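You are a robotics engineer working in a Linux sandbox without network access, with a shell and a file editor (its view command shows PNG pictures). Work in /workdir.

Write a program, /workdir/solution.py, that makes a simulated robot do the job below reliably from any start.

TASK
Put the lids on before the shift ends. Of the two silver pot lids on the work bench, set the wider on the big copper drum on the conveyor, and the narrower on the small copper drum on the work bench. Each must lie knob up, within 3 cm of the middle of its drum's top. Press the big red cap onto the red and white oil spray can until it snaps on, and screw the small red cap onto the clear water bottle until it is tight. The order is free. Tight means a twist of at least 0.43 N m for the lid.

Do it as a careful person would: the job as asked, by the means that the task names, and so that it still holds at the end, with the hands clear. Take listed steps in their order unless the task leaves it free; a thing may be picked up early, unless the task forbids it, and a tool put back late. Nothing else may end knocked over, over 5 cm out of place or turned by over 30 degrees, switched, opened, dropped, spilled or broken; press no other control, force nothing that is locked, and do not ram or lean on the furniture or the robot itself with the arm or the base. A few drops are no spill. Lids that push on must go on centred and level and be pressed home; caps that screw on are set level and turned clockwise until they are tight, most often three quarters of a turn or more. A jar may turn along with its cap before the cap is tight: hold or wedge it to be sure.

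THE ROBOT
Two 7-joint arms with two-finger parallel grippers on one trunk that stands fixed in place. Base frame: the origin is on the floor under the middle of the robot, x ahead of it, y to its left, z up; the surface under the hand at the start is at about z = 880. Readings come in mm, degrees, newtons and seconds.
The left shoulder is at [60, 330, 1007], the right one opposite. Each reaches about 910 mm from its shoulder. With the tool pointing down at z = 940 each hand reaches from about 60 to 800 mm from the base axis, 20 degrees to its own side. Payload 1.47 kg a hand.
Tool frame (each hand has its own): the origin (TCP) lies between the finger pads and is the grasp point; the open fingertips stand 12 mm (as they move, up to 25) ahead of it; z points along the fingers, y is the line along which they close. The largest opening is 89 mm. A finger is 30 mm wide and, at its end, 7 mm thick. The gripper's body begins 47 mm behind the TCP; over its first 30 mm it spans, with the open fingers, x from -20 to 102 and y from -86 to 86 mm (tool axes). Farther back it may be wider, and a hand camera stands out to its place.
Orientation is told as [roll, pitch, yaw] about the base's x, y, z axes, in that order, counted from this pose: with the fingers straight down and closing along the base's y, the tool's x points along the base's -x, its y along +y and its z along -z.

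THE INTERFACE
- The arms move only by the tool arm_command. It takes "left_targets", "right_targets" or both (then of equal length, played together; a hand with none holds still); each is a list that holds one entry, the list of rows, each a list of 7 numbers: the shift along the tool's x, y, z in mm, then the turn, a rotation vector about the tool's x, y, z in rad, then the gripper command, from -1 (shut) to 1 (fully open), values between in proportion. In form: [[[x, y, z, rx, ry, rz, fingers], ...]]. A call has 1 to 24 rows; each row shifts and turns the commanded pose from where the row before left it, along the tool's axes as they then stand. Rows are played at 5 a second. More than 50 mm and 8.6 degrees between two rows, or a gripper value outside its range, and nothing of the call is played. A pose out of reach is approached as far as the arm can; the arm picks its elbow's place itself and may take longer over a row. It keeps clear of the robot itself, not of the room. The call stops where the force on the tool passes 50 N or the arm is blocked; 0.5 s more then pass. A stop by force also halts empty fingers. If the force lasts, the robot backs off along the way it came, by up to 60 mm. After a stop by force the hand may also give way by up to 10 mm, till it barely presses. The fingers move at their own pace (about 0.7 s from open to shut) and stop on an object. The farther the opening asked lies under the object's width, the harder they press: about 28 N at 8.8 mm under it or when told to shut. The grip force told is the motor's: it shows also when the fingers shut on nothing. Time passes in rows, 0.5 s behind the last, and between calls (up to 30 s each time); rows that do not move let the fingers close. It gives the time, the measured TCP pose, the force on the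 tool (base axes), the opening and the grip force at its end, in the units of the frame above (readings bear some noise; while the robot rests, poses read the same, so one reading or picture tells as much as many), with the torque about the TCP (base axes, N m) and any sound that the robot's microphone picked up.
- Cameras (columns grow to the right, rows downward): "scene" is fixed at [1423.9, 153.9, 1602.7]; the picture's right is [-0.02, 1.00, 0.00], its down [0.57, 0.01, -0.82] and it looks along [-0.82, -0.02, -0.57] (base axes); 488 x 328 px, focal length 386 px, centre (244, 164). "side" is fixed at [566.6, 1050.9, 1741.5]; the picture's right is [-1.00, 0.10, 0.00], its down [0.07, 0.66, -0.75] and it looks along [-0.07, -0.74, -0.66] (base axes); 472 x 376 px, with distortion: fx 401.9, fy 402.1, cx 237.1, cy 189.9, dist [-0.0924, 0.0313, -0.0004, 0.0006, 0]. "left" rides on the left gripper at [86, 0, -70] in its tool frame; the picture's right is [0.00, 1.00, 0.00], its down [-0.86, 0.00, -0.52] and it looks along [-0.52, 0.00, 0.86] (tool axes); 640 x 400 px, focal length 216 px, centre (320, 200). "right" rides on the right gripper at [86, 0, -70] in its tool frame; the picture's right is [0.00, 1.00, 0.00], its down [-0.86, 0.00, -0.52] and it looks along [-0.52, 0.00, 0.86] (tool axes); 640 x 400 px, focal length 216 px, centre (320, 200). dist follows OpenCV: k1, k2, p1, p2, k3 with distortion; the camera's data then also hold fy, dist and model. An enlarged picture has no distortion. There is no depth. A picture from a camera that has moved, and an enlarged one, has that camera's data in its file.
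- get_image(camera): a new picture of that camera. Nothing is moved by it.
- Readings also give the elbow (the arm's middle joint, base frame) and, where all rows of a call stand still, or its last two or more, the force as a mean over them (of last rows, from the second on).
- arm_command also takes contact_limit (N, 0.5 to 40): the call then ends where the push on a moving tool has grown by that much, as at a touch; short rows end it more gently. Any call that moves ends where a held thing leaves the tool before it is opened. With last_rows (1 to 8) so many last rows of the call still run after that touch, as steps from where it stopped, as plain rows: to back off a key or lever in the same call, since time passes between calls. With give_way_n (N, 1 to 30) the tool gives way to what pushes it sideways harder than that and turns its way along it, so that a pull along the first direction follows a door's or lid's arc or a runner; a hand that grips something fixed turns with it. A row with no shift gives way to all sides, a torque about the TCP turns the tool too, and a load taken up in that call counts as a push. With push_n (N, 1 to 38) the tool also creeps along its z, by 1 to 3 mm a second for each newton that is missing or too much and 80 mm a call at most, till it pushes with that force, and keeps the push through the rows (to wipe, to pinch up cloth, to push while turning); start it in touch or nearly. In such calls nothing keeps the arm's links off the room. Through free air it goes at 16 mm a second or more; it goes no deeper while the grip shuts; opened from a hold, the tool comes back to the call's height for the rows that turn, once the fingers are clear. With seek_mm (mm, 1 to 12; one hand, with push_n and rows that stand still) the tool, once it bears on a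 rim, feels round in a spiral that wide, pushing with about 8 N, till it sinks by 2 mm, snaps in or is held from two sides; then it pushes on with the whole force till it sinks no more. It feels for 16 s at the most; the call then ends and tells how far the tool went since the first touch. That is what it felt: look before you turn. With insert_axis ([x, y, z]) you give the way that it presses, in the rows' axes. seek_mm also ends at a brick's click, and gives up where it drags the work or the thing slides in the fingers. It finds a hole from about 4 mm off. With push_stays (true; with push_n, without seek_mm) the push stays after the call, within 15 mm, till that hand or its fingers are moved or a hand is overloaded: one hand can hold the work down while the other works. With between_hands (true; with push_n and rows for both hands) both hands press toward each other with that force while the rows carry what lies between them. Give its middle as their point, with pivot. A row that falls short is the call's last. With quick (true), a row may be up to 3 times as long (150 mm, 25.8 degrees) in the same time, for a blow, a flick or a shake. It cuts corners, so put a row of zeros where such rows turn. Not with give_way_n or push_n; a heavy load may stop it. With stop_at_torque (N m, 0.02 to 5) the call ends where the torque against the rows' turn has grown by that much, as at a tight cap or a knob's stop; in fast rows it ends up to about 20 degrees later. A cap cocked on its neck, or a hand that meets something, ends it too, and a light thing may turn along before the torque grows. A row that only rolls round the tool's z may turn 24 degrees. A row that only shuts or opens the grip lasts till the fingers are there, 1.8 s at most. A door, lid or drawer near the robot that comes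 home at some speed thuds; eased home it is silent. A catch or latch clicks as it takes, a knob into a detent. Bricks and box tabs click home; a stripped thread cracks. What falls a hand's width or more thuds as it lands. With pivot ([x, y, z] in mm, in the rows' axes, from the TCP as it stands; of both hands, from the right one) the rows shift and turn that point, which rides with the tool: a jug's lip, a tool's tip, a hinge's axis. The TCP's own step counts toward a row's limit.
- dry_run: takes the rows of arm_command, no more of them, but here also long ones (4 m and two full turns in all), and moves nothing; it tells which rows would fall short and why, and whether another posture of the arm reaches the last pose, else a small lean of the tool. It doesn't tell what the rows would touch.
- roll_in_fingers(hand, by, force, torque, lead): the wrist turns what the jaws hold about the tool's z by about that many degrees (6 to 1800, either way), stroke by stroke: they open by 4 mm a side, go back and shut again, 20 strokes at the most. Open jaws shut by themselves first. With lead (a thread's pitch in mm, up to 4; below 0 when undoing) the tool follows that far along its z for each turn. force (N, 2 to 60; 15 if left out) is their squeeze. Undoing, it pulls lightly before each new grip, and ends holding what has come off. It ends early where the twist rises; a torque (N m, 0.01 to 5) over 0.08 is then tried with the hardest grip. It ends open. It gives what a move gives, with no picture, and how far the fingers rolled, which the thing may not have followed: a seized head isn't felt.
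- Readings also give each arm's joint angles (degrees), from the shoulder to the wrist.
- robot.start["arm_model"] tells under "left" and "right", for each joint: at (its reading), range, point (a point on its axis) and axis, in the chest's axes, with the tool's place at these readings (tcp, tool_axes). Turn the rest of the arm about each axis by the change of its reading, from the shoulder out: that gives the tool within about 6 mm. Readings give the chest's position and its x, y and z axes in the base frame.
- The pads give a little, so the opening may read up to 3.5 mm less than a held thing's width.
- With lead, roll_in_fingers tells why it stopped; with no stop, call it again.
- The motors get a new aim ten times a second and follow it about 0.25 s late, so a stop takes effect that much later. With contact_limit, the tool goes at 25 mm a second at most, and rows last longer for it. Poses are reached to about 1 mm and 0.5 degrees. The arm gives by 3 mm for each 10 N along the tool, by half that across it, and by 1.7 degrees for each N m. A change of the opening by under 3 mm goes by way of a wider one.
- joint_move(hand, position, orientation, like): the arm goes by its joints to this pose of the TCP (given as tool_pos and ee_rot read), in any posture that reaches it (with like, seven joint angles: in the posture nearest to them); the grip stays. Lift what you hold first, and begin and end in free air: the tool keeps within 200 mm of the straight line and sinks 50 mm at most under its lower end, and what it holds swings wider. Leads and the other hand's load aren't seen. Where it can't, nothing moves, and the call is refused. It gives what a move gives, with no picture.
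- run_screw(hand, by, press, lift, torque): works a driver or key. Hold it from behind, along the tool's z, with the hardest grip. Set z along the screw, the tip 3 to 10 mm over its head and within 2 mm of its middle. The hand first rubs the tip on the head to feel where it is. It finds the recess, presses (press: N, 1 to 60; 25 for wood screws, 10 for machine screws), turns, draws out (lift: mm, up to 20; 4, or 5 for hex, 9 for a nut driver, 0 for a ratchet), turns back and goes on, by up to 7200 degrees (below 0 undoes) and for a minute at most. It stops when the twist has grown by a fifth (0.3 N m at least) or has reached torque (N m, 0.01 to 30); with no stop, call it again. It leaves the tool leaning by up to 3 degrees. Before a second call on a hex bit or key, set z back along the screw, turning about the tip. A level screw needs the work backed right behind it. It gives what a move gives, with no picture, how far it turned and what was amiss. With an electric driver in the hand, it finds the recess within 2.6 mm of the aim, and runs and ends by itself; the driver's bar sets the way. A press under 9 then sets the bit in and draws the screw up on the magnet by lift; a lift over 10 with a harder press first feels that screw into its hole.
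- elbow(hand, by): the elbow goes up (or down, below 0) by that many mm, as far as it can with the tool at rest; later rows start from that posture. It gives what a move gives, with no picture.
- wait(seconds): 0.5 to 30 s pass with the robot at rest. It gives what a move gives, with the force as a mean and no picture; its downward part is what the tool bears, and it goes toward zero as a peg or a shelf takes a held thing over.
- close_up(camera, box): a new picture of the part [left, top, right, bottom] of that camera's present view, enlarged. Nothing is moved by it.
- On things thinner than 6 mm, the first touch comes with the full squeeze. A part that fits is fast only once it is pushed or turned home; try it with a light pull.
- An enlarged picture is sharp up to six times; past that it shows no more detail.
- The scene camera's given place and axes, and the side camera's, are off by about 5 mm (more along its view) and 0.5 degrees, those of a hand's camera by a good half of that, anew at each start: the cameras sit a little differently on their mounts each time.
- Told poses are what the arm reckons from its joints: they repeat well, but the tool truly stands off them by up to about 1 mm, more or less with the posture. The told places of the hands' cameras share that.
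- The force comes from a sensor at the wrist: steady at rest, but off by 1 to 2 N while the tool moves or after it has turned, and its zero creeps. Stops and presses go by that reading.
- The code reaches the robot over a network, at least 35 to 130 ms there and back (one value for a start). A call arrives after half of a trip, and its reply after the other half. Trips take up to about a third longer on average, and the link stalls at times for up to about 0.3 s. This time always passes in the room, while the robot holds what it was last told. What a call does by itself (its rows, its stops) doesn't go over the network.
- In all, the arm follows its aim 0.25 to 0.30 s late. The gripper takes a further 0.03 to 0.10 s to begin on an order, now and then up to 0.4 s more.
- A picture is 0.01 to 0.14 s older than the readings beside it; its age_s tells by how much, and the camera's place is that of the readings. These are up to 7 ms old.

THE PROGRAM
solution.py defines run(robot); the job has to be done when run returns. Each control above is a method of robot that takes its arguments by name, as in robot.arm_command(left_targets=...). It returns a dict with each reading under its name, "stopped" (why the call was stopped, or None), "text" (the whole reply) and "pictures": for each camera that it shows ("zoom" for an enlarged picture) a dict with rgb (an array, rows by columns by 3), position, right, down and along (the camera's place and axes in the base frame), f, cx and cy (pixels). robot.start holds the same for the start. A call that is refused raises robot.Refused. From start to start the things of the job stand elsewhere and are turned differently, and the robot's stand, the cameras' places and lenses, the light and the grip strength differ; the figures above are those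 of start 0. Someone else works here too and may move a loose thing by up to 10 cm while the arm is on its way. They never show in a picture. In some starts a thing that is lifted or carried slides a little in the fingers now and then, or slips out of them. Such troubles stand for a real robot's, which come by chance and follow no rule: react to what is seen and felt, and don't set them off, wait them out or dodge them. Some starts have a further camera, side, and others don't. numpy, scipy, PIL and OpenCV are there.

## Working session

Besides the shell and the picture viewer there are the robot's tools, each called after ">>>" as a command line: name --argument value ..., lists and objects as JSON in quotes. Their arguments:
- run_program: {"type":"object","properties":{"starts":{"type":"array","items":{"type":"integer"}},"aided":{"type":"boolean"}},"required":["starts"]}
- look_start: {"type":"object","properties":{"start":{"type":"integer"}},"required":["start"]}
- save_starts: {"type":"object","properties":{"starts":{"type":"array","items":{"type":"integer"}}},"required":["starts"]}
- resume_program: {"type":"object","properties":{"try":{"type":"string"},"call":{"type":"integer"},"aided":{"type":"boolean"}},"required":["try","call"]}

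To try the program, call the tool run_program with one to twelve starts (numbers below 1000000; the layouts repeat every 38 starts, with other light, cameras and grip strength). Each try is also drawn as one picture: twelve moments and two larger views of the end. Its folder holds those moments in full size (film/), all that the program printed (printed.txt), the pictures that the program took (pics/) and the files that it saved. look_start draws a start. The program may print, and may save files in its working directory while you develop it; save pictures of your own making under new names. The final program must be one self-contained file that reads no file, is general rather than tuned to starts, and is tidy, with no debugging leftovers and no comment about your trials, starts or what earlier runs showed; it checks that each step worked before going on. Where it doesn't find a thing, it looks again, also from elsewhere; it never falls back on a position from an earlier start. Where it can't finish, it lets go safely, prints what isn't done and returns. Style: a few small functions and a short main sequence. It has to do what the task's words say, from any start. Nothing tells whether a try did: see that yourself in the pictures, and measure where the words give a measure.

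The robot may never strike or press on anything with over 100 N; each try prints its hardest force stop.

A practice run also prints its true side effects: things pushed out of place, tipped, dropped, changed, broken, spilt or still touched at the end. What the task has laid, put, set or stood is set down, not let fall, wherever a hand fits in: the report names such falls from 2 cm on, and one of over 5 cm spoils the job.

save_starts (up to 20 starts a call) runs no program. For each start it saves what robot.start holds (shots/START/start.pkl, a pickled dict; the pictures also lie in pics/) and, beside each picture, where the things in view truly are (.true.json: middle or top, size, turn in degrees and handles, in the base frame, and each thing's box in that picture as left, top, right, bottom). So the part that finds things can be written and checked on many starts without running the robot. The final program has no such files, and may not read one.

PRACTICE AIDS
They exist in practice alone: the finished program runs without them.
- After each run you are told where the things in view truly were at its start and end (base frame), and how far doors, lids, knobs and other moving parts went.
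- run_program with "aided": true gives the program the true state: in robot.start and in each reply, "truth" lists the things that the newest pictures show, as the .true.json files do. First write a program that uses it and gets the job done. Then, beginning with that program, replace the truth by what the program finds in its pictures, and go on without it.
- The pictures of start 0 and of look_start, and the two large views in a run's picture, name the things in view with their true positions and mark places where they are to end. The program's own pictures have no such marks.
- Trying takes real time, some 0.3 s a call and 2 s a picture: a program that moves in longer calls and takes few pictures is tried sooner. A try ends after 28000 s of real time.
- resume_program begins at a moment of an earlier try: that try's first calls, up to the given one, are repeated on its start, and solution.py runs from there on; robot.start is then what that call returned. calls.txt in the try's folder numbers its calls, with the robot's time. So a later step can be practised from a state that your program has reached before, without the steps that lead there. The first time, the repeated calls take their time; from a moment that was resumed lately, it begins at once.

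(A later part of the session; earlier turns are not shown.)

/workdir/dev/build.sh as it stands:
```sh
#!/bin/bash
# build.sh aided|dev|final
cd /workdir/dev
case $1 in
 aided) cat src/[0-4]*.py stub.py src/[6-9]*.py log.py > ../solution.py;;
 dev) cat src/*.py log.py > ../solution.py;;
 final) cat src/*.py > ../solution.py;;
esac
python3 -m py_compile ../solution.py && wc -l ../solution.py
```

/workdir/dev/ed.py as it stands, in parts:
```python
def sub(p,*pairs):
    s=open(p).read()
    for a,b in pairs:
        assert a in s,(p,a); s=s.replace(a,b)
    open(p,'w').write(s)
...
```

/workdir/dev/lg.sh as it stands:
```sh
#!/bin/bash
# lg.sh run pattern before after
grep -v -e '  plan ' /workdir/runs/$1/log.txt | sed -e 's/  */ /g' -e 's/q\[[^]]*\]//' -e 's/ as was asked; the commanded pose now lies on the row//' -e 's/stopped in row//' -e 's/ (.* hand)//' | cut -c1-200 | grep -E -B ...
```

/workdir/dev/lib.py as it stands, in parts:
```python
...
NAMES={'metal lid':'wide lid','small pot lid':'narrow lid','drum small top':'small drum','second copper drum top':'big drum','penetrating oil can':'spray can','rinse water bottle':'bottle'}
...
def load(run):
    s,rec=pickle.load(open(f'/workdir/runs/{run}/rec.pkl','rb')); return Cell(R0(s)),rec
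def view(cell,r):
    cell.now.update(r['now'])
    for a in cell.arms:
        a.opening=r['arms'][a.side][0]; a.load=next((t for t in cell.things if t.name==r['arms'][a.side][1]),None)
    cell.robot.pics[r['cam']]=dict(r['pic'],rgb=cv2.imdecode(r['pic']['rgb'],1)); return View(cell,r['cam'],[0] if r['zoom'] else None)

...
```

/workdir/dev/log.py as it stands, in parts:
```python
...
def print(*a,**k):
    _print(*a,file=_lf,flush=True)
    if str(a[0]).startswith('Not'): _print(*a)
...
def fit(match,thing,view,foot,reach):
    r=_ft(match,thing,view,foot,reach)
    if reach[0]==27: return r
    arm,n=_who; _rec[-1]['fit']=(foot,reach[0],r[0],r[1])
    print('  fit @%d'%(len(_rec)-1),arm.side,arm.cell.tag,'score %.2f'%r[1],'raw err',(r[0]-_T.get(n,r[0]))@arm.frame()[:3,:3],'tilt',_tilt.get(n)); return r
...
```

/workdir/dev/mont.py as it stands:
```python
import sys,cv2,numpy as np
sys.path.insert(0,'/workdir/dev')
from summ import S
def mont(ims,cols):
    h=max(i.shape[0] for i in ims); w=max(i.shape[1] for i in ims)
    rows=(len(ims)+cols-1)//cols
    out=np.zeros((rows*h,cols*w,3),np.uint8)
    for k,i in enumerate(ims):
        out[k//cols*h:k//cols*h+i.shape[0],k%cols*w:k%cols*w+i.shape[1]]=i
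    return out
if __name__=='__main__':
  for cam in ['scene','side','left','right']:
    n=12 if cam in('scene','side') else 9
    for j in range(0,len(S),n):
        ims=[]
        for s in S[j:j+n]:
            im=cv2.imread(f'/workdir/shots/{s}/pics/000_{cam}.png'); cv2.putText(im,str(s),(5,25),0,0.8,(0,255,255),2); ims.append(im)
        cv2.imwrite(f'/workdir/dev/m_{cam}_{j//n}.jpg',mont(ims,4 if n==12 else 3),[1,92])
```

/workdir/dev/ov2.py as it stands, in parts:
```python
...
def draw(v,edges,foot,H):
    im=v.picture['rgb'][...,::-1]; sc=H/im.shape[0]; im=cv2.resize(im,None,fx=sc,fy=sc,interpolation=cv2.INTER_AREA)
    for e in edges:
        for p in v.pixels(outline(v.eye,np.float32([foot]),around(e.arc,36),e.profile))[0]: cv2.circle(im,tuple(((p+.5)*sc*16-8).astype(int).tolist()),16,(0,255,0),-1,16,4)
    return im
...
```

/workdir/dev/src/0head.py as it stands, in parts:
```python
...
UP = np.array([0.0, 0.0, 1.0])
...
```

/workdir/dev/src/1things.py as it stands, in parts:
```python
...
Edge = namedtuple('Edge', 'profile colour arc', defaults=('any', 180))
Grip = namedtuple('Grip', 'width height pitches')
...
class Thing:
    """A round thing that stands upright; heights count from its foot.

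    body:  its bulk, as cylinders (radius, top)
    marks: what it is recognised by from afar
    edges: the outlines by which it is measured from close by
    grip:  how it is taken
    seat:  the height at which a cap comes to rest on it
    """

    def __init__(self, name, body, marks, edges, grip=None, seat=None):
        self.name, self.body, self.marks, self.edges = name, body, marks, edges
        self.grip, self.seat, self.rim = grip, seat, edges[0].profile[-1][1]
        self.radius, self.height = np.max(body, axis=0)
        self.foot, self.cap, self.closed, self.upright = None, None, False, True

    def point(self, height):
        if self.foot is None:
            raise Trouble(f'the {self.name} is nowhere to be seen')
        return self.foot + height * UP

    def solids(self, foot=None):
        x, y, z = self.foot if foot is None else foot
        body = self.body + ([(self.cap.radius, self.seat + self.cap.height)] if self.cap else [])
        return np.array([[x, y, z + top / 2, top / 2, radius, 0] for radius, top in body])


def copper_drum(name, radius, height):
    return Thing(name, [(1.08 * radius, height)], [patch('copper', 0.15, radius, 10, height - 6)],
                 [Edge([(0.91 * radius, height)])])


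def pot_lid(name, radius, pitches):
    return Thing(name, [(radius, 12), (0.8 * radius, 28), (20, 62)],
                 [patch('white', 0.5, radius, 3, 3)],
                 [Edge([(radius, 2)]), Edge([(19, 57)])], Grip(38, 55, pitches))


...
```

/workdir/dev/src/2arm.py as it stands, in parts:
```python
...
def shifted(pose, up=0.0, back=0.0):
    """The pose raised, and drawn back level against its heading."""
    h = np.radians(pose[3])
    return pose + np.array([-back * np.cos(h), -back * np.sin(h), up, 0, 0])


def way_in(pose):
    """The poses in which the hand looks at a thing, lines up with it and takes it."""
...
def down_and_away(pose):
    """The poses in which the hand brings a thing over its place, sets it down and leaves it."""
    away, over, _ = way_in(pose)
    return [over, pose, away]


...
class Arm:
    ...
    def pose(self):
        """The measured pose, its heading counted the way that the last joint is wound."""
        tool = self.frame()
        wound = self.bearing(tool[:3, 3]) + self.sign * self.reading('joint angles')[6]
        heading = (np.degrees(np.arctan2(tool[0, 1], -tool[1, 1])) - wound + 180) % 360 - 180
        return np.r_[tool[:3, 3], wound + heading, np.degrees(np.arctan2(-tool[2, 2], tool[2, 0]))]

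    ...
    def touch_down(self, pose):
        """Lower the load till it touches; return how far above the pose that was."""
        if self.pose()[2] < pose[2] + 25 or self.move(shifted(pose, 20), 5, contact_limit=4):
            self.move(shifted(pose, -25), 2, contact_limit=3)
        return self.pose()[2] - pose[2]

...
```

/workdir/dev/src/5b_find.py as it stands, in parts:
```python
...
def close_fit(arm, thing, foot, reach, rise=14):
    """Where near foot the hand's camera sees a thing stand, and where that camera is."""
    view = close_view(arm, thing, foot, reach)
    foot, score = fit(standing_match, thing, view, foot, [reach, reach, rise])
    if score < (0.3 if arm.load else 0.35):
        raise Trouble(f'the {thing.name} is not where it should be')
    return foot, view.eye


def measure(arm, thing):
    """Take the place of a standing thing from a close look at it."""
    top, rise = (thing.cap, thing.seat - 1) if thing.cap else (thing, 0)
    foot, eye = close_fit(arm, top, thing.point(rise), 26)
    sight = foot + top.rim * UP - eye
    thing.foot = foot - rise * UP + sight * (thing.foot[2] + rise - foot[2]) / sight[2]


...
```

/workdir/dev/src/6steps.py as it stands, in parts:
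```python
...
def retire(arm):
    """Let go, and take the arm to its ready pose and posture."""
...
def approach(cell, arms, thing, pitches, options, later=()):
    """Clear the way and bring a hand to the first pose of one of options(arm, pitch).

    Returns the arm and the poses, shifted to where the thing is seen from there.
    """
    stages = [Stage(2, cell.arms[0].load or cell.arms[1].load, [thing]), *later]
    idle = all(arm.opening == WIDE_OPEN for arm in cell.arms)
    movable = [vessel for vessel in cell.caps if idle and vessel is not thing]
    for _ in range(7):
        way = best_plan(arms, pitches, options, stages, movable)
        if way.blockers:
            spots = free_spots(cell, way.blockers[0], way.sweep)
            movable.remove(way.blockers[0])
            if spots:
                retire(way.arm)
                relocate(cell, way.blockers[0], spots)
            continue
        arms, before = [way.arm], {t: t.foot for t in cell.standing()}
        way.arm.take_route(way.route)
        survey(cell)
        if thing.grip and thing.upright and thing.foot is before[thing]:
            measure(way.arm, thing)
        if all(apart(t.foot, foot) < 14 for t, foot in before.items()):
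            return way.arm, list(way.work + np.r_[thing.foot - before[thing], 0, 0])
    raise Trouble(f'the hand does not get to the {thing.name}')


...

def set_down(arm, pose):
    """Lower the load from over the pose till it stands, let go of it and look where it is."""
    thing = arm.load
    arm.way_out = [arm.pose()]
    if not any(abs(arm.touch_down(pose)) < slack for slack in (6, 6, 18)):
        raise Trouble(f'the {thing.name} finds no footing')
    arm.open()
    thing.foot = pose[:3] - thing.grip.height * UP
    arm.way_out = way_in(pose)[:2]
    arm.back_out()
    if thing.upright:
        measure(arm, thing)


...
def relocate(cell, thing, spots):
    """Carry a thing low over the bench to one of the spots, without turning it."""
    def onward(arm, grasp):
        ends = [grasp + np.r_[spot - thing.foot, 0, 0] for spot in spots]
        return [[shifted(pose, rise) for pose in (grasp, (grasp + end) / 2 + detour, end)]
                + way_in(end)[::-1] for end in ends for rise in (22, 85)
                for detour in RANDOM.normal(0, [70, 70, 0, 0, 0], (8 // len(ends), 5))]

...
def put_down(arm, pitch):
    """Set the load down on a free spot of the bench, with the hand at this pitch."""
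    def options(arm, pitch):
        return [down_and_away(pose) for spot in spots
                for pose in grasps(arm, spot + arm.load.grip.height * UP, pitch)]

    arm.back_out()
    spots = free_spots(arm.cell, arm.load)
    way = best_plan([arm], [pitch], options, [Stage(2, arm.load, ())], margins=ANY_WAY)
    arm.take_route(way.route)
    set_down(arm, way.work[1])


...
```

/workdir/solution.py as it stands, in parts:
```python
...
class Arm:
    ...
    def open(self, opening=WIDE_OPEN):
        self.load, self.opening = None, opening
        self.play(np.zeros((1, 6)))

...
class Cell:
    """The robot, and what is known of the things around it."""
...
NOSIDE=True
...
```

```bash
cd /workdir/runs; ls 024_start135 024_start135/film | head -40; cat ../dev/ov2.py | head -40; cd ../dev; ./lg.sh 019_start111 "no footing" 12 6 | cut -c1-170
```

```text
024_start135:
calls.txt
film
film.png
log.txt
pics
printed.txt
rec.pkl
solution.py

024_start135/film:
00_0s.png
01_207s.png
02_486s.png
03_816s.png
04_1024s.png
05_1256s.png
06_1416s.png
07_1609s.png
08_1706s.png
09_1822s.png
10_1892s.png
11_1963s.png
# ov2.py cols height run:i,i ...   overlay of recorded fits
from lib import *
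def draw(v,edges,foot,H):
    im=v.picture['rgb'][...,::-1]; sc=H/im.shape[0]; im=cv2.resize(im,None,fx=sc,fy=sc,interpolation=cv2.INTER_AREA)
    for e in edges:
        for p in v.pixels(outline(v.eye,np.float32([foot]),around(e.arc,36),e.profile))[0]: cv2.circle(im,tuple(((p+.5)*sc*16-8).astype(int).tolist()),16,(0,255,0),-1,16,4)
    return im
if __name__=='__main__':
  ims=[]
  for a in sys.argv[3:]:
    run,I=a.split(':'); c,rec=load(run)
    for i in map(int,I.split(',')):
        r=rec[i]; v=view(c,r); t=next(t for t in c.things if r['tag'].endswith(t.name))
        f,s=fit(standing_match,t,v,r['fit'][0],[r['fit'][1]]*2+[14]); im=draw(v,t.edges,f,int(sys.argv[2])); cv2.putText(im,f'{run[9:]}@{i} {s:.2f}',(3,14),0,.5,(0,255,255),1); ims.append(im); print(i,v.size,f-r['fit'][2])
  cv2.imwrite('v.jpg',mont(ims,int(sys.argv[1])),[1,92])
 measure wide lid [633.5 27.4 880. ] err [ 0.5 -2.6 0. ]
 #164 [255] arm r [ 647.7 -37.8 1044.9 102.2 29.8] F[ 0.2 0. -0.2] Mz0.02 gap 88.8  
 #165 [257] arm r [638. 10. 979.4 102.6 29.8] F[0.1 0.1 0.1] Mz0.02 gap 88.8  
 #166 [259] arm r [634.4 21.3 934.7 102.6 30.2] F[ 0. 0. -0.1] Mz0.01 gap 88.8  4 
 #167 [261] arm r [634.5 21.2 934.6 102.7 30.2] F[ 0. -0. 0.] Mz-0.04 gap 37.2  
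 #168 [262] arm r [633.9 11.4 979.7 103. 29.9] F[-5.7 0.3 -3.2] Mz0.1 gap 37.2  
 #169 [264] arm r [ 649.9 -39.2 1045.4 102.2 30.3] F[-0.2 -0.4 -3.4] Mz-0.05 gap 37.2  
 #170 [267] arm r [ 646.2 64. 1157.4 50.4 30.1] F[-0.1 0.3 -3.3] Mz-0.02 gap 37.2  
 #171 [271] arm r [ 904.8 -133.4 1124.1 13.3 29.9] F[ 0. -0.3 -4.1] Mz0.03 gap 37.2  
 survey @69 big drum:9 small drum:4 narrow lid:4 bottle:4 spray can:3
 #175 [273] arm r [ 911.9 -130.7 1106.9 13.2 30. ] F[ 0. 0. -3.2] Mz0.02 gap 37.2  4  6: TOUCH' 
 #176 [275] arm r [ 915.4 -131.4 1102.5 13.1 30. ] F[ 0.1 0. -3.2] Mz-0.01 gap 37.2  4  2: TOUCH' 
Looking again, as the wide lid finds no footing.
== put_down right
 #177 [276] arm r [ 904.3 -132.6 1123.9 13.2 30. ] F[-0.1 0.3 -3.5] Mz-0.04 gap 37.2  
 #178 [279] arm r [ 773.6 -164. 1258. 13.1 29.9] F[-0.1 0.2 -3.3] Mz-0.02 gap 37.2  
 #179 [281] arm r [ 604.5 -179.3 1266.1 17.2 29.9] F[ 0.1 0.1 -3.2] Mz-0.01 gap 37.2  
 #180 [283] arm r [ 408. -202.1 1258.6 30.1 30.2] F[ 0. -0.1 -3.3] Mz0.0 gap 37.2  
 #181 [286] arm r [ 538.2 -154.5 980.4 30. 30. ] F[-0.4 0.2 -3.2] Mz-0.03 gap 37.2  
```

```bash
cd /workdir/runs/024_start135; python3 -c "
import cv2
a=cv2.imread('film/08_1706s.png'); print(a.shape)
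cv2.imwrite('/workdir/dev/v.jpg',a)"
```

```text
(400, 640, 3)
```

View /workdir/dev/v.jpg

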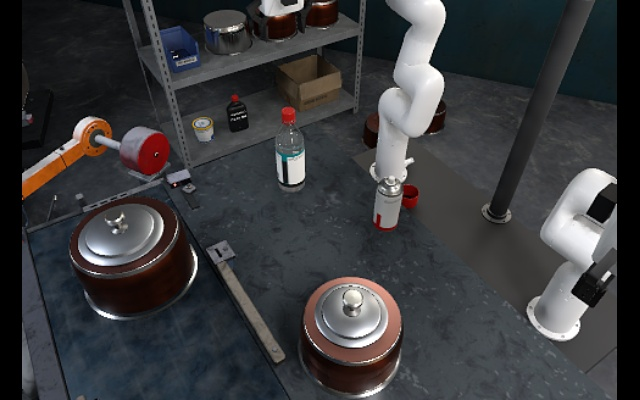

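```bash
cd /workdir/dev; ./lg.sh 024_start135 "bottle finds no footing" 0 9 | cut -c1-150
```

```text
Looking again, as the bottle finds no footing.
== put_down right 
 #1177 [1643] arm r [ 417.3 -354.8 1031.3 91.3 6.1] F[-0.2 -1.2 1.5] Mz-0.02 gap 69.7  
 #1178 [1644] arm r [ 422.9 -343.8 1031.1 81.1 5.6] F[-1.8 -1.4 11.5] Mz0.06 gap 69.9  
 #1179 [1645] arm r [ 430.7 -341. 1018.7 81.3 4.5] F[-4.6 1.4 31.7] Mz-0.02 gap 69.7  
 #1180 [1646] arm r [ 431.9 -341.1 1017.4 81.3 4.7] F[-0.2 -0.4 -7. ] Mz-0.03 gap 69.2  3  3: TOUCH' 
 #1181 [1647] arm r [ 432.2 -335.4 1016.3 81.3 4.5] F[ 0.2 0.3 -5.5] Mz0.03 gap 69.2  3  5: TOUCH' 
 #1182 [1648] arm r [ 432.7 -335.6 1016.4 81.3 4.5] F[ 0. 0.2 -5.5] Mz-0.01 gap 69.2  3  2: TOUCH' 
 #1183 [1649] arm r [ 432.7 -335.6 1015.8 81.3 4.5] F[-0.1 0. -1. ] Mz-0.05 gap 88.9  
 #1184 [1650] arm r [ 431.5 -343.8 1009.3 81.3 6. ] F[-0.5 0.5 0.3] Mz-0.06 gap 88.9  
--
Looking again, as the bottle finds no footing.
== put_down right 
 #1264 [1766] arm r [ 412.5 -339.4 1044.6 -100. 6. ] F[ 0. -0.1 -6.8] Mz-0.01 gap 68.9  
 #1265 [1768] arm r [ 427.7 -247.2 1050.1 -97.2 5.8] F[ 0.3 -0.3 -6.9] Mz-0.02 gap 68.9  
 #1266 [1769] arm r [ 444.4 -227.2 1044.7 -97.9 5.9] F[ 0.6 0.1 -7.1] Mz-0.07 gap 68.9  
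 #1267 [1770] arm r [ 445. -228.3 1024.6 -98.5 5. ] F[ 0.2 1.1 31.4] Mz0.11 gap 68.9  
 #1268 [1771] arm r [ 446. -229.5 1024.8 -98.5 5.1] F[ 0. 0.2 -5.5] Mz0.01 gap 68.9  3  2: TOUCH' 
 #1269 [1772] arm r [ 446.2 -229.2 1024.8 -98.4 4.8] F[-0.6 -0.1 -4.2] Mz0.04 gap 68.9  3  3: TOUCH' 
 #1270 [1773] arm r [ 445.8 -229.6 1025.1 -98.5 4.8] F[ 0.3 -0.4 -4.1] Mz-0.04 gap 68.9  3  2: TOUCH' 
 #1271 [1774] arm r [ 444.9 -229.2 1024.3 -98.5 5.2] F[-0.1 -0.3 -1. ] Mz-0.03 gap 88.9  
```

```bash
cd /workdir/runs; for f in 01[6-9]_*/log.txt 02[01]_*/log.txt; do n=$(grep -c "Looking again" $f); if [ $n -gt 0 ]; then echo -n "${f%/log.txt}: "; grep "Looking again" $f | sed 's/Looking again, as //' | cut -c1-48 | uniq -c | tr -s ' ' | tr '\n' ';' | cut -c1-330; echo; fi; done
```

```text
016_start78:  1 the small cap is not in the fingers.;

016_start79:  1 the small cap is not in the fingers.;

017_start83:  1 the narrow lid is not in the fingers.;

017_start85:  1 the wide lid is not in the fingers.;

017_start88:  1 the small cap does not slip onto the bottle.; 1 the small cap is not in the fingers.;

017_start89:  1 the narrow lid is not in the fingers.;

018_start84:  25 there is no clear way for the hand.;

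018_start93:  1 the small cap does not slip onto the bottle.;

018_start94:  1 the fingers have no proper hold on the narrow li;

018_start98:  1 there is no free spot for the bottle.;

019_start101:  1 the wide lid is not in the fingers.;

019_start110:  38 there is no clear way for the hand.;

019_start111:  1 the wide lid finds no footing.;

021_start114:  1 the narrow lid is not in the fingers.;

021_start118:  1 the fingers have no proper hold on the narrow li;

021_start120:  9 there is no clear way for the hand.;

021_start125:  1 the big cap is not in the fingers.; 1 the big cap does not slip onto the spray can.; 2 the wide lid is not in the fingers.; 2 there is no clear way for the hand.; 1 the big cap does not slip onto the spray can.; 1 the big cap is not in the fingers.; 2 the fingers have no proper hold on the wide lid.; 2 there is no clear way f

021_start126:  1 the wide lid is not in the fingers.; 1 the narrow lid is not where it should be.;

021_start160:  3 the bottle is nowhere to be seen.;
```

```bash
cd /workdir/dev; for r in 017_start83 017_start85 017_start89 019_start101 021_start114 021_start125 021_start126; do echo $r; ./lg.sh $r "lid is not in the fingers" 4 0 | grep -v -e Looking -e survey -e '^--' | cut -c1-120; done
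```

```text
017_start83
 #390 [439] arm l [247.8 121.8 985.5 12.5 89.9] F[ 0. 0. -2.6] Mz-0.01 gap 37.4  
 #391 [440] arm l [ 248.3 121.5 1009.7 12.4 90.5] F[ 0.1 -0.1 -2.5] Mz0.0 gap 37.4  
 #392 [442] arm l [ 278.3 155.6 1099.6 29.7 90.2] F[ 0. -0.2 -2.7] Mz0.0 gap 37.4  
 #393 [444] arm l [ 449.4 229. 1101.6 22.1 90.4] F[-0.1 0.4 -1.8] Mz0.0 gap 0.0   8: the held thing left the tool; the c
017_start85
 #176 [250] arm l [658.1 81.3 934.1 27.6 30. ] F[-0. -0.1 0.2] Mz0.1 gap 37.5  
 #177 [251] arm l [647.5 76.1 979.2 27.6 29.9] F[ 0.5 -0.2 -3.4] Mz0.06 gap 37.5  
 #178 [253] arm l [ 604.4 53.5 1045.3 27.1 30. ] F[ 0.2 0.3 -3.5] Mz-0.01 gap 37.5  
 #179 [255] arm l [ 726.5 27.5 1147.3 8. 30.2] F[ 0. 0.2 -0.1] Mz-0.03 gap 0.0   6: the held thing left the tool; the co
017_start89
 #192 [266] arm l [241.4 140.3 985.1 88.8 90.2] F[ 0.3 1. -1.8] Mz0.01 gap 89.0  
 #193 [269] arm l [241.6 140.7 934.4 88.8 89.9] F[-0.7 0.1 0.1] Mz0.0 gap 89.0  4 
 #194 [271] arm l [242.2 141.2 934.6 89.2 89.9] F[-0.3 -0. 0.5] Mz0.02 gap 37.8  
 #195 [273] arm l [240.8 140.7 984.9 88.7 90. ] F[-0.2 0.1 -0.2] Mz-0.01 gap 0.0   3: the held thing left the tool; the 
019_start101
 #162 [235] arm l [608.5 86.4 935.2 -4.1 30.2] F[ 0.2 -0.2 -0.1] Mz0.02 gap 88.9  4 
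 #163 [236] arm l [607.7 86.9 935.3 -4.1 30.2] F[ 0.1 -0.5 0.2] Mz-0.03 gap 37.2  
 #164 [238] arm l [597.8 88.2 980.7 -4.2 29.9] F[0.1 0.1 0.1] Mz-0.01 gap 26.2  
 #165 [239] arm l [591.7 88.2 990.8 -4.2 29.6] F[0.4 0. 1.7] Mz-0.02 gap 0.0   3: the held thing left the tool; the comm
021_start114
 #282 [333] arm l [248.9 512.6 985. 120.7 89.8] F[-0.2 -0.8 0.2] Mz-0.02 gap 88.7  
 #283 [336] arm l [247.4 511.4 935.1 120.2 90.3] F[ 0.1 -0.3 0.1] Mz-0.01 gap 88.7  4 
 #284 [338] arm l [247.4 511.3 935.2 120.1 90.3] F[-0. -0.2 0.4] Mz0.0 gap 37.2  
 #285 [340] arm l [248.1 512.7 995.1 120.7 89.8] F[ 0.1 -0.1 -0.1] Mz-0.02 gap 0.0   3: the held thing left the tool; th
021_start125
 #340 [436] arm r [588.4 12.8 979. 104.6 30.2] F[ 1.4 0.5 -1.2] Mz0.23 gap 88.7  
 #341 [438] arm r [586.3 23.2 936. 104.6 29.8] F[-0.5 -0.2 -0.3] Mz-0.07 gap 88.7  4 
 #342 [441] arm r [585.7 23.9 936.3 104.6 29.9] F[-0.2 0. 0.3] Mz-0.09 gap 37.3  
 #343 [442] arm r [585.6 23.5 994.7 104.9 29.9] F[ 0.1 -0.3 0.3] Mz-0.01 gap 0.0  
 #381 [501] arm r [577.7 13.9 995. 93.9 29.8] F[ 0. -0.1 -3.2] Mz0.0 gap 37.3  
 #382 [502] arm r [ 580.6 -45. 1044.5 94. 30.2] F[-0.1 0.5 -3.7] Mz0.0 gap 37.3  
 #383 [505] arm r [ 580.9 -45.4 1245. 94. 30.3] F[-0.4 0.1 -3.4] Mz-0.04 gap 37.3  
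 #384 [508] arm r [ 645.5 -101. 1254. 22.6 30.2] F[-0.5 0.1 0.6] Mz-0.04 gap 0.0   11: the held thing left the tool; the
021_start126
 #187 [282] arm r [575.6 75.8 980.4 68.8 29.7] F[-0.2 -0.3 0.6] Mz0.0 gap 88.8  
 #188 [285] arm r [580.5 86.6 935. 68.8 30.3] F[-0.1 -0.1 -0.2] Mz-0.02 gap 88.8  4 
 #189 [286] arm r [580.6 86.4 935.2 68.8 30.3] F[ 0.4 -0.3 0.1] Mz0.0 gap 37.6  
 #190 [288] arm r [580.5 88.1 994.6 68.7 30.1] F[ 0. 0.2 -0.3] Mz-0.01 gap 0.0  
```

```bash
cd /workdir/dev; cat lib.py; ./lg.sh 024_start136 "wide lid is not where" 3 0 | grep -v -e '^--' -e '#' | cut -c1-170 | head -24
```

```text
import sys,time,pickle,glob; sys.path.insert(0,'/workdir/dev')
for _f in sorted(glob.glob('/workdir/dev/src/*.py')): exec(compile(open(_f).read(),_f,'exec'))
from mont import mont
np.set_printoptions(precision=2,suppress=True,linewidth=220)
NAMES={'metal lid':'wide lid','small pot lid':'narrow lid','drum small top':'small drum','second copper drum top':'big drum','penetrating oil can':'spray can','rinse water bottle':'bottle'}
def truths(L):
    out={}
    for t in L or []:
        n=NAMES.get(t['name']) or (t['name']=='lid' and ('big cap' if max(t['size'])>55 else 'small cap'))
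        if n: out[n]=np.r_[t.get('centre',t.get('top'))[:2],880 if 'drum' in n else t['foot_top_z'][0]]
    return out
class R0:
    Refused=KeyError
    def __init__(s,start): s.start=start; s.pics=dict(start['pictures'])
    def get_image(s,camera): return {'pictures':s.pics,'text':''}
    def close_up(s,camera,box): return {'pictures':{'zoom':s.pics[camera]},'text':''}
def load(run):
    s,rec=pickle.load(open(f'/workdir/runs/{run}/rec.pkl','rb')); return Cell(R0(s)),rec
def view(cell,r):
    cell.now.update(r['now'])
    for a in cell.arms:
        a.opening=r['arms'][a.side][0]; a.load=next((t for t in cell.things if t.name==r['arms'][a.side][1]),None)
    cell.robot.pics[r['cam']]=dict(r['pic'],rgb=cv2.imdecode(r['pic']['rgb'],1)); return View(cell,r['cam'],[0] if r['zoom'] else None)

def shot(s):
    import json
    d=pickle.load(open(f'/workdir/shots/{s}/start.pkl','rb')); T={}
    for f in glob.glob(f'/workdir/shots/{s}/pics/*.true.json'): T.update(truths(json.load(open(f))['things']))
    if s==1: T['big cap']=np.array([380,-20,880.])
    if 'big cap' in T: T.setdefault('small cap',T['big cap']+[220,-110,0])
    elif 'small cap' in T: T['big cap']=T['small cap']-[220,-110,0]
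    return Cell(R0(d)),T

def alltruth(cell,rec):
    T=truths(cell.robot.start.get('truth'))
    for r in rec[:10]: T={**truths(r['truth']),**T}
    if 'big cap' in T: T.setdefault('small cap',T['big cap']+[220,-110,0])
    elif 'small cap' in T: T['big cap']=T['small cap']-[220,-110,0]
    return T
def crop(v,f,h,txt,w=80):
    e=v.eye-f-h/2*UP; e/=np.linalg.norm(e); r=np.cross(UP,e); r/=np.linalg.norm(r); u=np.cross(e,r)
    a,b=np.meshgrid(np.arange(-w,w,1.),np.arange(130,-130,-1.)); im=sample(v.picture['rgb'],v.pixels(f+h/2*UP+a[...,None]*r+b[...,None]*u))[...,::-1].copy()
    cv2.putText(im,txt,(2,12),0,0.4,(0,255,255),1); return im
import os
LOOK=sorted(r for r in os.listdir('/workdir/runs') if r[:3] in('014','015'))
 survey @80 big drum:5 small drum:3 wide lid:18 TILT20 narrow lid:3 bottle:3 spray can:4
 fit @81 left measure wide lid score 0.32 raw err [ 16.8 7. -11.5] tilt 20
Looking again, as the wide lid is not where it should be.
 survey @107 big drum:5 small drum:5 wide lid:18 TILT20 narrow lid:5 bottle:3 spray can:4
 fit @108 left measure wide lid score 0.33 raw err [ 16.9 7.1 -11.6] tilt 20
Looking again, as the wide lid is not where it should be.
 survey @119 big drum:5 small drum:5 wide lid:18 TILT20 narrow lid:5 bottle:3 spray can:4
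 fit @120 left measure wide lid score 0.33 raw err [ 17.1 7.4 -11.4] tilt 20
Looking again, as the wide lid is not where it should be.
 survey @131 big drum:5 small drum:5 wide lid:18 TILT20 narrow lid:5 bottle:3 spray can:4
 fit @132 left measure wide lid score 0.32 raw err [ 17. 7.3 -11.6] tilt 20
Looking again, as the wide lid is not where it should be.
 survey @143 big drum:5 small drum:5 wide lid:18 TILT20 narrow lid:5 bottle:3 spray can:4
 fit @144 left measure wide lid score 0.33 raw err [ 20.1 7.2 -15.8] tilt 20
Looking again, as the wide lid is not where it should be.
```

```bash
cd /workdir/dev; cat > t_knob.py <<'E'
from ov2 import *
import copy
ims=[]
for run,idx in [('024_start136',[81,144]),('021_start126',None),('021_start125',None)]:
    c,rec=load(run)
    I=idx or [i for i,r in enumerate(rec) if r['zoom'] and r['tag'].endswith('lid') and 'fit' in r and r['fit'][3]<0.45][:2]
    for i in I:
        r=rec[i]; v=view(c,r); t=next(t for t in c.things if r['tag'].endswith(t.name))
        k=copy.copy(t); k.edges=t.edges[1:]
        f,s=fit(standing_match,k,v,r['fit'][0]+20*UP,[36,36,24])
        tr=[x for x in r['truth'] if NAMES.get(x['name'])==t.name]
        print(run,i,r['fit'][3],f,s,tr and {a:tr[0][a] for a in tr[0] if a in('centre','tilt','handles','foot_top_z')})
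        ims.append(draw(v,k.edges,f,300))
cv2.imwrite('v.jpg',mont(ims,3),[1,90])
E
OMP_NUM_THREADS=1 python3 t_knob.py
```

```text
024_start136 81 0.31673262 [658.66 129.18 898.77] 0.5270065 {'centre': [664.0, 135.0, 938.0], 'tilt': 20, 'foot_top_z': [869.0, 1008.0], 'handles': [[657.0, 134.0, 960.0]]}
024_start136 144 0.32610074 [658.56 128.79 899.16] 0.5423454 {'centre': [664.0, 135.0, 938.0], 'tilt': 20, 'foot_top_z': [869.0, 1008.0], 'handles': [[657.0, 134.0, 960.0]]}
021_start126 99 0.26834288 [426.68 420.62 930.12] 0.46712792 {'centre': [424.0, 363.0, 911.0], 'tilt': 0, 'foot_top_z': [880.0, 942.0], 'handles': [[424.0, 363.0, 934.0]]}
021_start125 261 0.43901014 [ 501.86  294.79 1038.42] 0.4199631 {'centre': [482.0, -160.0, 916.0], 'tilt': 141, 'foot_top_z': [819.0, 1013.0], 'handles': [[493.0, -150.0, 898.0]]}
021_start125 327 0.44187862 [ 502.33  295.66 1037.28] 0.42145783 {'centre': [482.0, -160.0, 916.0], 'tilt': 141, 'foot_top_z': [819.0, 1013.0], 'handles': [[493.0, -150.0, 898.0]]}
```

View /workdir/dev/v.jpg

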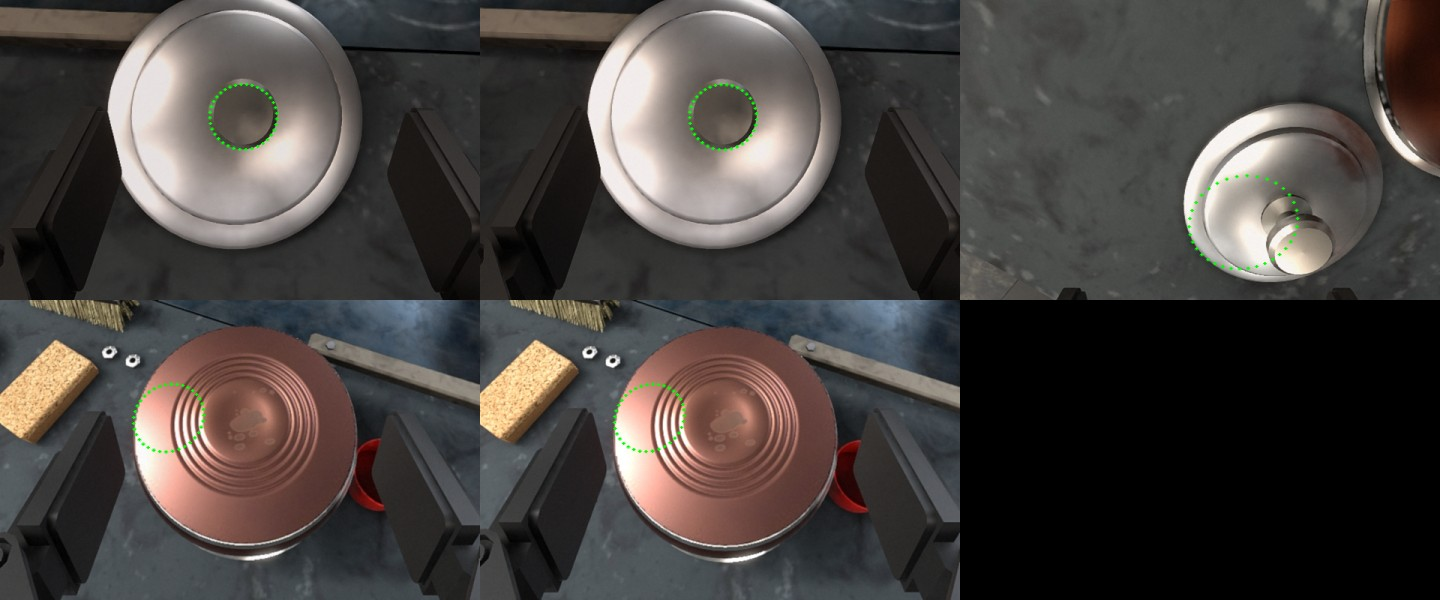

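```bash
cd /workdir/dev; mkdir -p old/src3; cp src/* old/src3/; cat ed.py; grep -h "measure .* lid score" ../runs/0{19,20,21,24}*/log.txt | awk '{for(i=1;i<=NF;i++) if($i=="score") print $5,$(i+1),$NF}' | sort | awk '{k=$1" "($3>3?"tilt":"flat"); a[k]=a[k]" "$2} END{for(k in a) print k, substr(a[k],1,200)}'
```

```text
def sub(p,*pairs):
    s=open(p).read()
    for a,b in pairs:
        assert a in s,(p,a); s=s.replace(a,b)
    open(p,'w').write(s)
def cut(p,a,b,new):
    s=open(p).read(); i=s.index(a); j=s.index(b,i) if b else len(s); open(p,'w').write(s[:i]+new+s[j:])
wide tilt  0.32 0.32 0.33 0.33 0.33 0.44 0.44 0.45 0.47
wide flat  0.64 0.65 0.67 0.67 0.67 0.67 0.67 0.67 0.68 0.68 0.68 0.68 0.68 0.69 0.69 0.69 0.69 0.69 0.70 0.70 0.70 0.70 0.71 0.71 0.71 0.71 0.71 0.71 0.71 0.71 0.72 0.72 0.72 0.72 0.72 0.72 0.72 0.72 0.72 0.72
narrow flat  0.27 0.51 0.56 0.56 0.56 0.58 0.58 0.58 0.58 0.59 0.59 0.59 0.59 0.60 0.60 0.60 0.60 0.60 0.60 0.60 0.60 0.60 0.60 0.61 0.61 0.61 0.61 0.61 0.62 0.62 0.62 0.62 0.62 0.62 0.62 0.62 0.62 0.62 0.63 0.63
```

```bash
cd /workdir/dev; cat > e1.py <<'E'
from ed import *
sub('src/6steps.py',
("""                retire(way.arm)
                relocate(cell, way.blockers[0], spots)
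""","""                retire(way.arm)
                with suppress(NoWay):
                    relocate(cell, way.blockers[0], spots)
"""),
("for rise in (22, 85)","for rise in (16, 85)"),
("def set_down(arm, pose):","def set_down(arm, pose, slack=18):"),
("    if not any(abs(arm.touch_down(pose)) < slack for slack in (6, 6, 18)):","    if not any(abs(arm.touch_down(pose)) < limit for limit in (6, 6, slack)):"),
("    set_down(arm, way.work[1])\n","    set_down(arm, way.work[1], slack=40)\n"))
sub('src/2arm.py',("""    away, over, _ = way_in(pose)
    return [over, pose, away]
""","""    return [shifted(pose, 45, 12 * (pose[4] < 50)), pose, way_in(pose)[0]]
"""))
sub('src/1things.py',("""                 [Edge([(radius, 2)]), Edge([(19, 57)])], Grip(38, 55, pitches))
""","""                 [Edge([(radius, 2)]), *KNOB.edges], Grip(38, 55, pitches), clear=KNOB.clear)
"""),
("""def copper_drum(""","""KNOB = Thing('knob', [(20, 62)], [], [Edge([(19, 57)])], clear=0.46)


def copper_drum("""),
("""    seat:  the height at which a cap comes to rest on it
""","""    seat:  the height at which a cap comes to rest on it
    clear: how clearly its edges must show
"""),
("grip=None, seat=None):","grip=None, seat=None, clear=0.35):"),
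("self.grip, self.seat, self.rim = grip, seat, edges[0].profile[-1][1]","self.grip, self.seat, self.clear, self.rim = grip, seat, clear, edges[0].profile[-1][1]"))
sub('src/5b_find.py',("(0.3 if arm.load else 0.35)","(0.3 if arm.load else thing.clear)"),
('''    """Take the place of a standing thing from a close look at it."""
    top, rise = (thing.cap, thing.seat - 1) if thing.cap else (thing, 0)
    foot, eye = close_fit(arm, top, thing.point(rise), 26)
    sight = foot + top.rim * UP - eye
    thing.foot = foot - rise * UP + sight * (thing.foot[2] + rise - foot[2]) / sight[2]
''','''    """Take the place of a thing from a close look at it; of a lid that leans, from its knob."""
    top, rise = (thing.cap, thing.seat - 1) if thing.cap else (thing, 0)
    try:
        foot, eye = close_fit(arm, top, thing.point(rise), 26)
        sight = foot + top.rim * UP - eye
        thing.foot = foot - rise * UP + sight * (thing.foot[2] + rise - foot[2]) / sight[2]
    except Trouble:
        if thing not in arm.cell.lids:
            raise
        thing.foot, _ = close_fit(arm, KNOB, thing.foot, 36, rise=36)
'''))
E
python3 e1.py; ./build.sh dev; ./lg.sh 024_start136 "INJECTED drop of wide" 2 14 | cut -c1-130; grep -n "" ../runs/024_start136/calls.txt | sed -n '1,3p' | cut -c1-150
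```

```text
1275 ../solution.py
 #174 [244] arm l [ 691.2 149.8 1142.3 37.2 29.6] F[ 0.2 0.2 -3.5] Mz-0.01 gap 37.2  
 #175 [245] arm l [ 753.2 155.3 1138. 23.3 29.9] F[ 0.2 0.7 -0.1] Mz-0.07 gap 88.8  
Looking: INJECTED drop of wide lid [ 753. 155. 1138.]
 #176 [247] arm l [ 753.2 155.3 1137.9 23.3 29.9] F[-0. 0.7 -0. ] Mz-0.08 gap 0.0  
Looking again, as the wide lid is not in the fingers.
 #177 [248] arm l [ 753.2 155.4 1137.8 23.3 29.9] F[-0. 0.6 -0.1] Mz-0.05 gap 88.8  
 #178 [250] arm l [ 742.4 149.8 1181.7 23.3 29.9] F[ 0. 0.3 -0.3] Mz-0.02 gap 88.8  
 #179 [251] arm l [ 698.3 131.5 1248.5 23.3 29.9] F[ 0.1 0.2 -0.4] Mz0.01 gap 88.8  
 #180 [254] arm l [ 508.3 288.7 1263.9 58.8 58.7] F[ 0.2 0.4 -0.1] Mz-0.01 gap 88.8  
 #181 [256] arm l [ 380.4 431.3 1280. 94.8 90.4] F[ 0.4 -0.5 0.1] Mz0.01 gap 88.8  
 #182 [257] joi l [ 380. 429.8 1280.3 94.7 90.3] F[ 0.2 -0.6 0.1] Mz0.0 gap 88.8  
 #183 [260] arm l [ 370.5 274.6 1279.1 12.4 90.2] F[ 0. 0. -0.1] Mz0.0 gap 88.8  
 #184 [264] arm l [ 361.4 120.1 1280.2 -69.7 90. ] F[ 0.3 -0.3 -0.2] Mz-0.02 gap 88.8  
 TRULY shifted wide lid [544. 160. 880.] [664.0, 135.0, 938.0] tilt 20
 #186 [267] arm l [ 363. 269.7 1281.9 9.5 84.5] F[ 0.1 -0.4 0.3] Mz0.01 gap 88.8  
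 #187 [270] arm l [ 379.7 430.3 1280.2 95. 90.1] F[ 0. -0.8 0.2] Mz-0.01 gap 88.8  
 #188 [271] joi l [ 379.6 430. 1280.3 94.9 90. ] F[ 0.3 -0.8 0.3] Mz0.0 gap 88.8  
1:1 5.7 s arm_command
2:2 9.7 s arm_command
3:3 11.2 s joint_move
```

```bash
cd /workdir/dev; cat > x_resume.py <<'E'

_init=Cell.__init__
def _resumed(self,robot):
    s=robot.start
    if 'arm_model' not in s: s['arm_model']=pickle.load(open('/workdir/shots/0/start.pkl','rb'))['arm_model']
    _init(self,robot); self.cameras=['scene','left','right']
    self.can.closed=self.bottle.closed=True
    for v,c in self.caps.items(): v.cap=c
    self.bottle.grip=Grip(34,244,(90,65,40))
Cell.__init__=_resumed; NOSIDE=False
E
cat x_resume.py >> ../solution.py; sed -n 177p ../runs/024_start136/calls.txt
```

```text
177 248.3 s arm_command
```

>>> resume_program --try "024_start136" --call 182 --aided true

```text
start 136: the program ran to its end; ended at 555 s after 246 calls; force stops 0; side effects: metal lid was dropped, not set down; metal lid was let fall 17 cm into its place; picture: runs/025_start136/film.png
truly, at the start (base frame, mm): metal lid middle [544.0, 160.0, 911.0], turned 6.0 degrees; second copper drum top top [935.0, 156.0, 1024.0], turned 53.0 degrees; small pot lid middle [318.0, 367.0, 911.0], turned 133.0 degrees; drum small top top [562.0, 474.0, 1000.0], turned -50.0 degrees; penetrating oil can middle [270.0, 139.0, 961.0], turned 118.0 degrees; rinse water bottle middle [366.0, -16.0, 1001.0], turned 98.0 degrees; lid middle [380.0, 130.0, 903.0], turned -90.0 degrees; lid middle [600.0, 20.0, 891.0], turned -90.0 degrees
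truly, at the end (base frame, mm): metal lid middle [664.0, 135.0, 938.0], turned -47.0 degrees; second copper drum top top [935.0, 156.0, 1024.0], turned 53.0 degrees; small pot lid middle [565.0, 473.0, 1031.0], turned 125.0 degrees; drum small top top [562.0, 474.0, 1000.0], turned -50.0 degrees; penetrating oil can middle [271.0, 140.0, 961.0], turned 118.0 degrees; rinse water bottle middle [364.0, -15.0, 1001.0], turned 98.0 degrees; small copper drum middle [562.0, 474.0, 940.0], turned -10.0 degrees; lid middle [271.0, 140.0, 1033.0], turned -56.0 degrees; lid middle [364.0, -15.0, 1115.0], turned -3.0 degrees
Not done: lay the wide lid on the big drum.
```

```bash
cd /workdir/dev; ./lg.sh 025_start136 "fit @|Looking|measure wide" | cut -c1-150 | head -14; ./lg.sh 025_start136 "Looking" 4 | cut -c1-150 | head -12
```

```text
 fit @11 left measure wide lid score 0.32 raw err [ 17.5 6.9 -12.4] tilt 20
 fit @13 left neck bottle score 0.45 raw err [0. 0. 0.] tilt None
Looking again, as the knob is not where it should be.
--
 fit @25 left measure wide lid score 0.34 raw err [ 16.7 7.3 -10.9] tilt 20
 fit @27 left neck bottle score 0.46 raw err [0. 0. 0.] tilt None
Looking again, as the knob is not where it should be.
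--
 fit @39 left measure narrow lid score 0.65 raw err [-0.1 4.2 -0.9] tilt 0
--
 fit @44 left measure narrow lid score 0.67 raw err [-0.4 4.1 -0.6] tilt 0
--
 fit @46 left measure small drum score 0.54 raw err [ 1.4 4.3 -0.6] tilt 0
--
 #20 [286] arm l [ 613.9 125.3 1046. 1.7 30. ] F[0.1 0.2 0.2] Mz-0.02 gap 88.8  
 survey @10 big drum:5 small drum:2 wide lid:20 TILT20 narrow lid:3 bottle:2 spray can:3
 fit @11 left measure wide lid score 0.32 raw err [ 17.5 6.9 -12.4] tilt 20
 fit @13 left neck bottle score 0.45 raw err [0. 0. 0.] tilt None
Looking again, as the knob is not where it should be.
--
 #51 [333] arm l [ 614.5 126.1 1045.4 2.2 29.7] F[ 0.1 0.4 -0.3] Mz-0.04 gap 88.8  
 survey @24 big drum:5 small drum:2 wide lid:20 TILT20 narrow lid:3 bottle:2 spray can:3
 fit @25 left measure wide lid score 0.34 raw err [ 16.7 7.3 -10.9] tilt 20
 fit @27 left neck bottle score 0.46 raw err [0. 0. 0.] tilt None
Looking again, as the knob is not where it should be.
--
```

```bash
cd /workdir/dev; cat > e1.py <<'E'
from ed import *
sub('src/1things.py',("clear=KNOB.clear)","clear=0.46)"),("[Edge([(19, 57)])], clear=0.46)","[Edge([(19, 57)])])"))
E
python3 e1.py; ./build.sh dev; cat x_resume.py >> ../solution.py
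```

```text
1275 ../solution.py
```

>>> resume_program --try "024_start136" --call 182 --aided true

```text
start 136: the program ran to its end; ended at 722 s after 353 calls; force stops 0; side effects: metal lid was dropped, not set down; metal lid was let fall 17 cm into its place; picture: runs/026_start136/film.png
truly, at the start (base frame, mm): metal lid middle [544.0, 160.0, 911.0], turned 6.0 degrees; second copper drum top top [935.0, 156.0, 1024.0], turned 53.0 degrees; small pot lid middle [318.0, 367.0, 911.0], turned 133.0 degrees; drum small top top [562.0, 474.0, 1000.0], turned -50.0 degrees; penetrating oil can middle [270.0, 139.0, 961.0], turned 118.0 degrees; rinse water bottle middle [366.0, -16.0, 1001.0], turned 98.0 degrees; lid middle [380.0, 130.0, 903.0], turned -90.0 degrees; lid middle [600.0, 20.0, 891.0], turned -90.0 degrees
truly, at the end (base frame, mm): metal lid middle [664.0, 135.0, 938.0], turned -47.0 degrees; second copper drum top top [935.0, 156.0, 1024.0], turned 53.0 degrees; small pot lid middle [931.0, 163.0, 1055.0], turned 29.0 degrees; drum small top top [562.0, 474.0, 1000.0], turned -50.0 degrees; penetrating oil can middle [271.0, 140.0, 961.0], turned 118.0 degrees; rinse water bottle middle [364.0, -15.0, 1001.0], turned 98.0 degrees; small copper drum middle [562.0, 474.0, 940.0], turned -10.0 degrees; lid middle [271.0, 140.0, 1033.0], turned -56.0 degrees; lid middle [364.0, -15.0, 1115.0], turned -3.0 degrees
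Not done: lay the wide lid on the big drum.
Not done: lay the narrow lid on the small drum.
```

```bash
cd /workdir/dev; ./lg.sh 026_start136 "fit @|Looking|measure|==|MOVED" | grep -v '^--' | cut -c1-150 | head -50
```

```text
== lay_lid wide lid big drum
 fit @11 left measure wide lid score 0.34 raw err [ 16.5 7.2 -10.9] tilt 20
 fit @13 left neck bottle score 0.46 raw err [0. 0. 0.] tilt None
 measure wide lid [658.7 129.4 898.1] err [-5.3 -5.6 29.1]
 fit @18 left measure wide lid score 0.32 raw err [ 26.1 5.6 -22.4] tilt 20
 fit @20 left neck bottle score 0.28 raw err [0. 0. 0.] tilt None
Looking again, as the knob is not where it should be.
== lay_lid wide lid big drum
 fit @32 left measure wide lid score 0.31 raw err [ 18.6 7.5 -11.6] tilt 20
 fit @34 left neck bottle score 0.28 raw err [0. 0. 0.] tilt None
Looking again, as the knob is not where it should be.
== lay_lid narrow lid small drum
 fit @46 left measure narrow lid score 0.65 raw err [ 0. 4.2 -1.2] tilt 0
 measure narrow lid [320.9 370.1 880. ] err [2.9 3.1 0. ]
 fit @51 left measure narrow lid score 0.59 raw err [-0.7 4.1 -0. ] tilt 0
 measure narrow lid [ 569.1 474.4 1000. ] err [4.1 0.4 0. ]
 fit @53 left measure small drum score 0.51 raw err [1.4 4.7 0.1] tilt 0
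 measure small drum [566.1 476.7 880. ] err [4.1 2.7 0. ]
== lay_lid wide lid big drum
 fit @61 left measure wide lid score 0.32 raw err [ 27. 5.4 -23.2] tilt 20
 fit @63 left neck bottle score 0.27 raw err [0. 0. 0.] tilt None
Looking again, as the knob is not where it should be.
== lay_lid wide lid big drum
 fit @75 left measure wide lid score 0.32 raw err [ 26.1 5.8 -22.6] tilt 20
 fit @77 left neck bottle score 0.27 raw err [0. 0. 0.] tilt None
Looking again, as the knob is not where it should be.
 survey @85 big drum:5 small drum:5 wide lid:370 TILT20 narrow lid:370 bottle:2 spray can:3 MOVED wide lid [-101.2 334.3 101.9] MOVED narrow lid [ 91.
== lay_lid narrow lid small drum
Looking again, as there is no clear way for the hand.
== lay_lid narrow lid small drum
Looking again, as there is no clear way for the hand.
== lay_lid narrow lid small drum
Looking again, as there is no clear way for the hand.
== lay_lid wide lid big drum
 fit @110 left measure wide lid score 0.50 raw err [ 231. -271.9 117.1] tilt 20
 measure wide lid [ 566.2 471. 1000. ] err [-97.8 336. 131. ]
 fit @115 left measure wide lid score 0.36 raw err [278.7 -81. 157.4] tilt 20
 fit @117 left neck bottle score 0.78 raw err [0. 0. 0.] tilt None
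 measure wide lid [ 932.6 158.5 1023.5] err [268.6 23.5 154.5]
 fit @119 left measure big drum score 0.62 raw err [ 3.4 3.7 -2.1] tilt 0
 measure big drum [935.5 152. 880. ] err [ 0.5 -4. 0. ]
 survey @130 big drum:4 small drum:5 wide lid:372 TILT20 narrow lid:308 bottle:2 spray can:3 MOVED wide lid [-370. 309.4 -23.5]
== lay_lid wide lid big drum
 fit @134 left measure wide lid score 0.47 raw err [ 232.9 -271.3 118.3] tilt 20
 measure wide lid [ 566.2 471.9 1000. ] err [-97.8 336.9 131. ]
Looking again, as the fingers have no proper hold on the wide lid.
== lay_lid narrow lid small drum
Looking again, as there is no clear way for the hand.
== lay_lid narrow lid small drum
Looking again, as there is no clear way for the hand.
```

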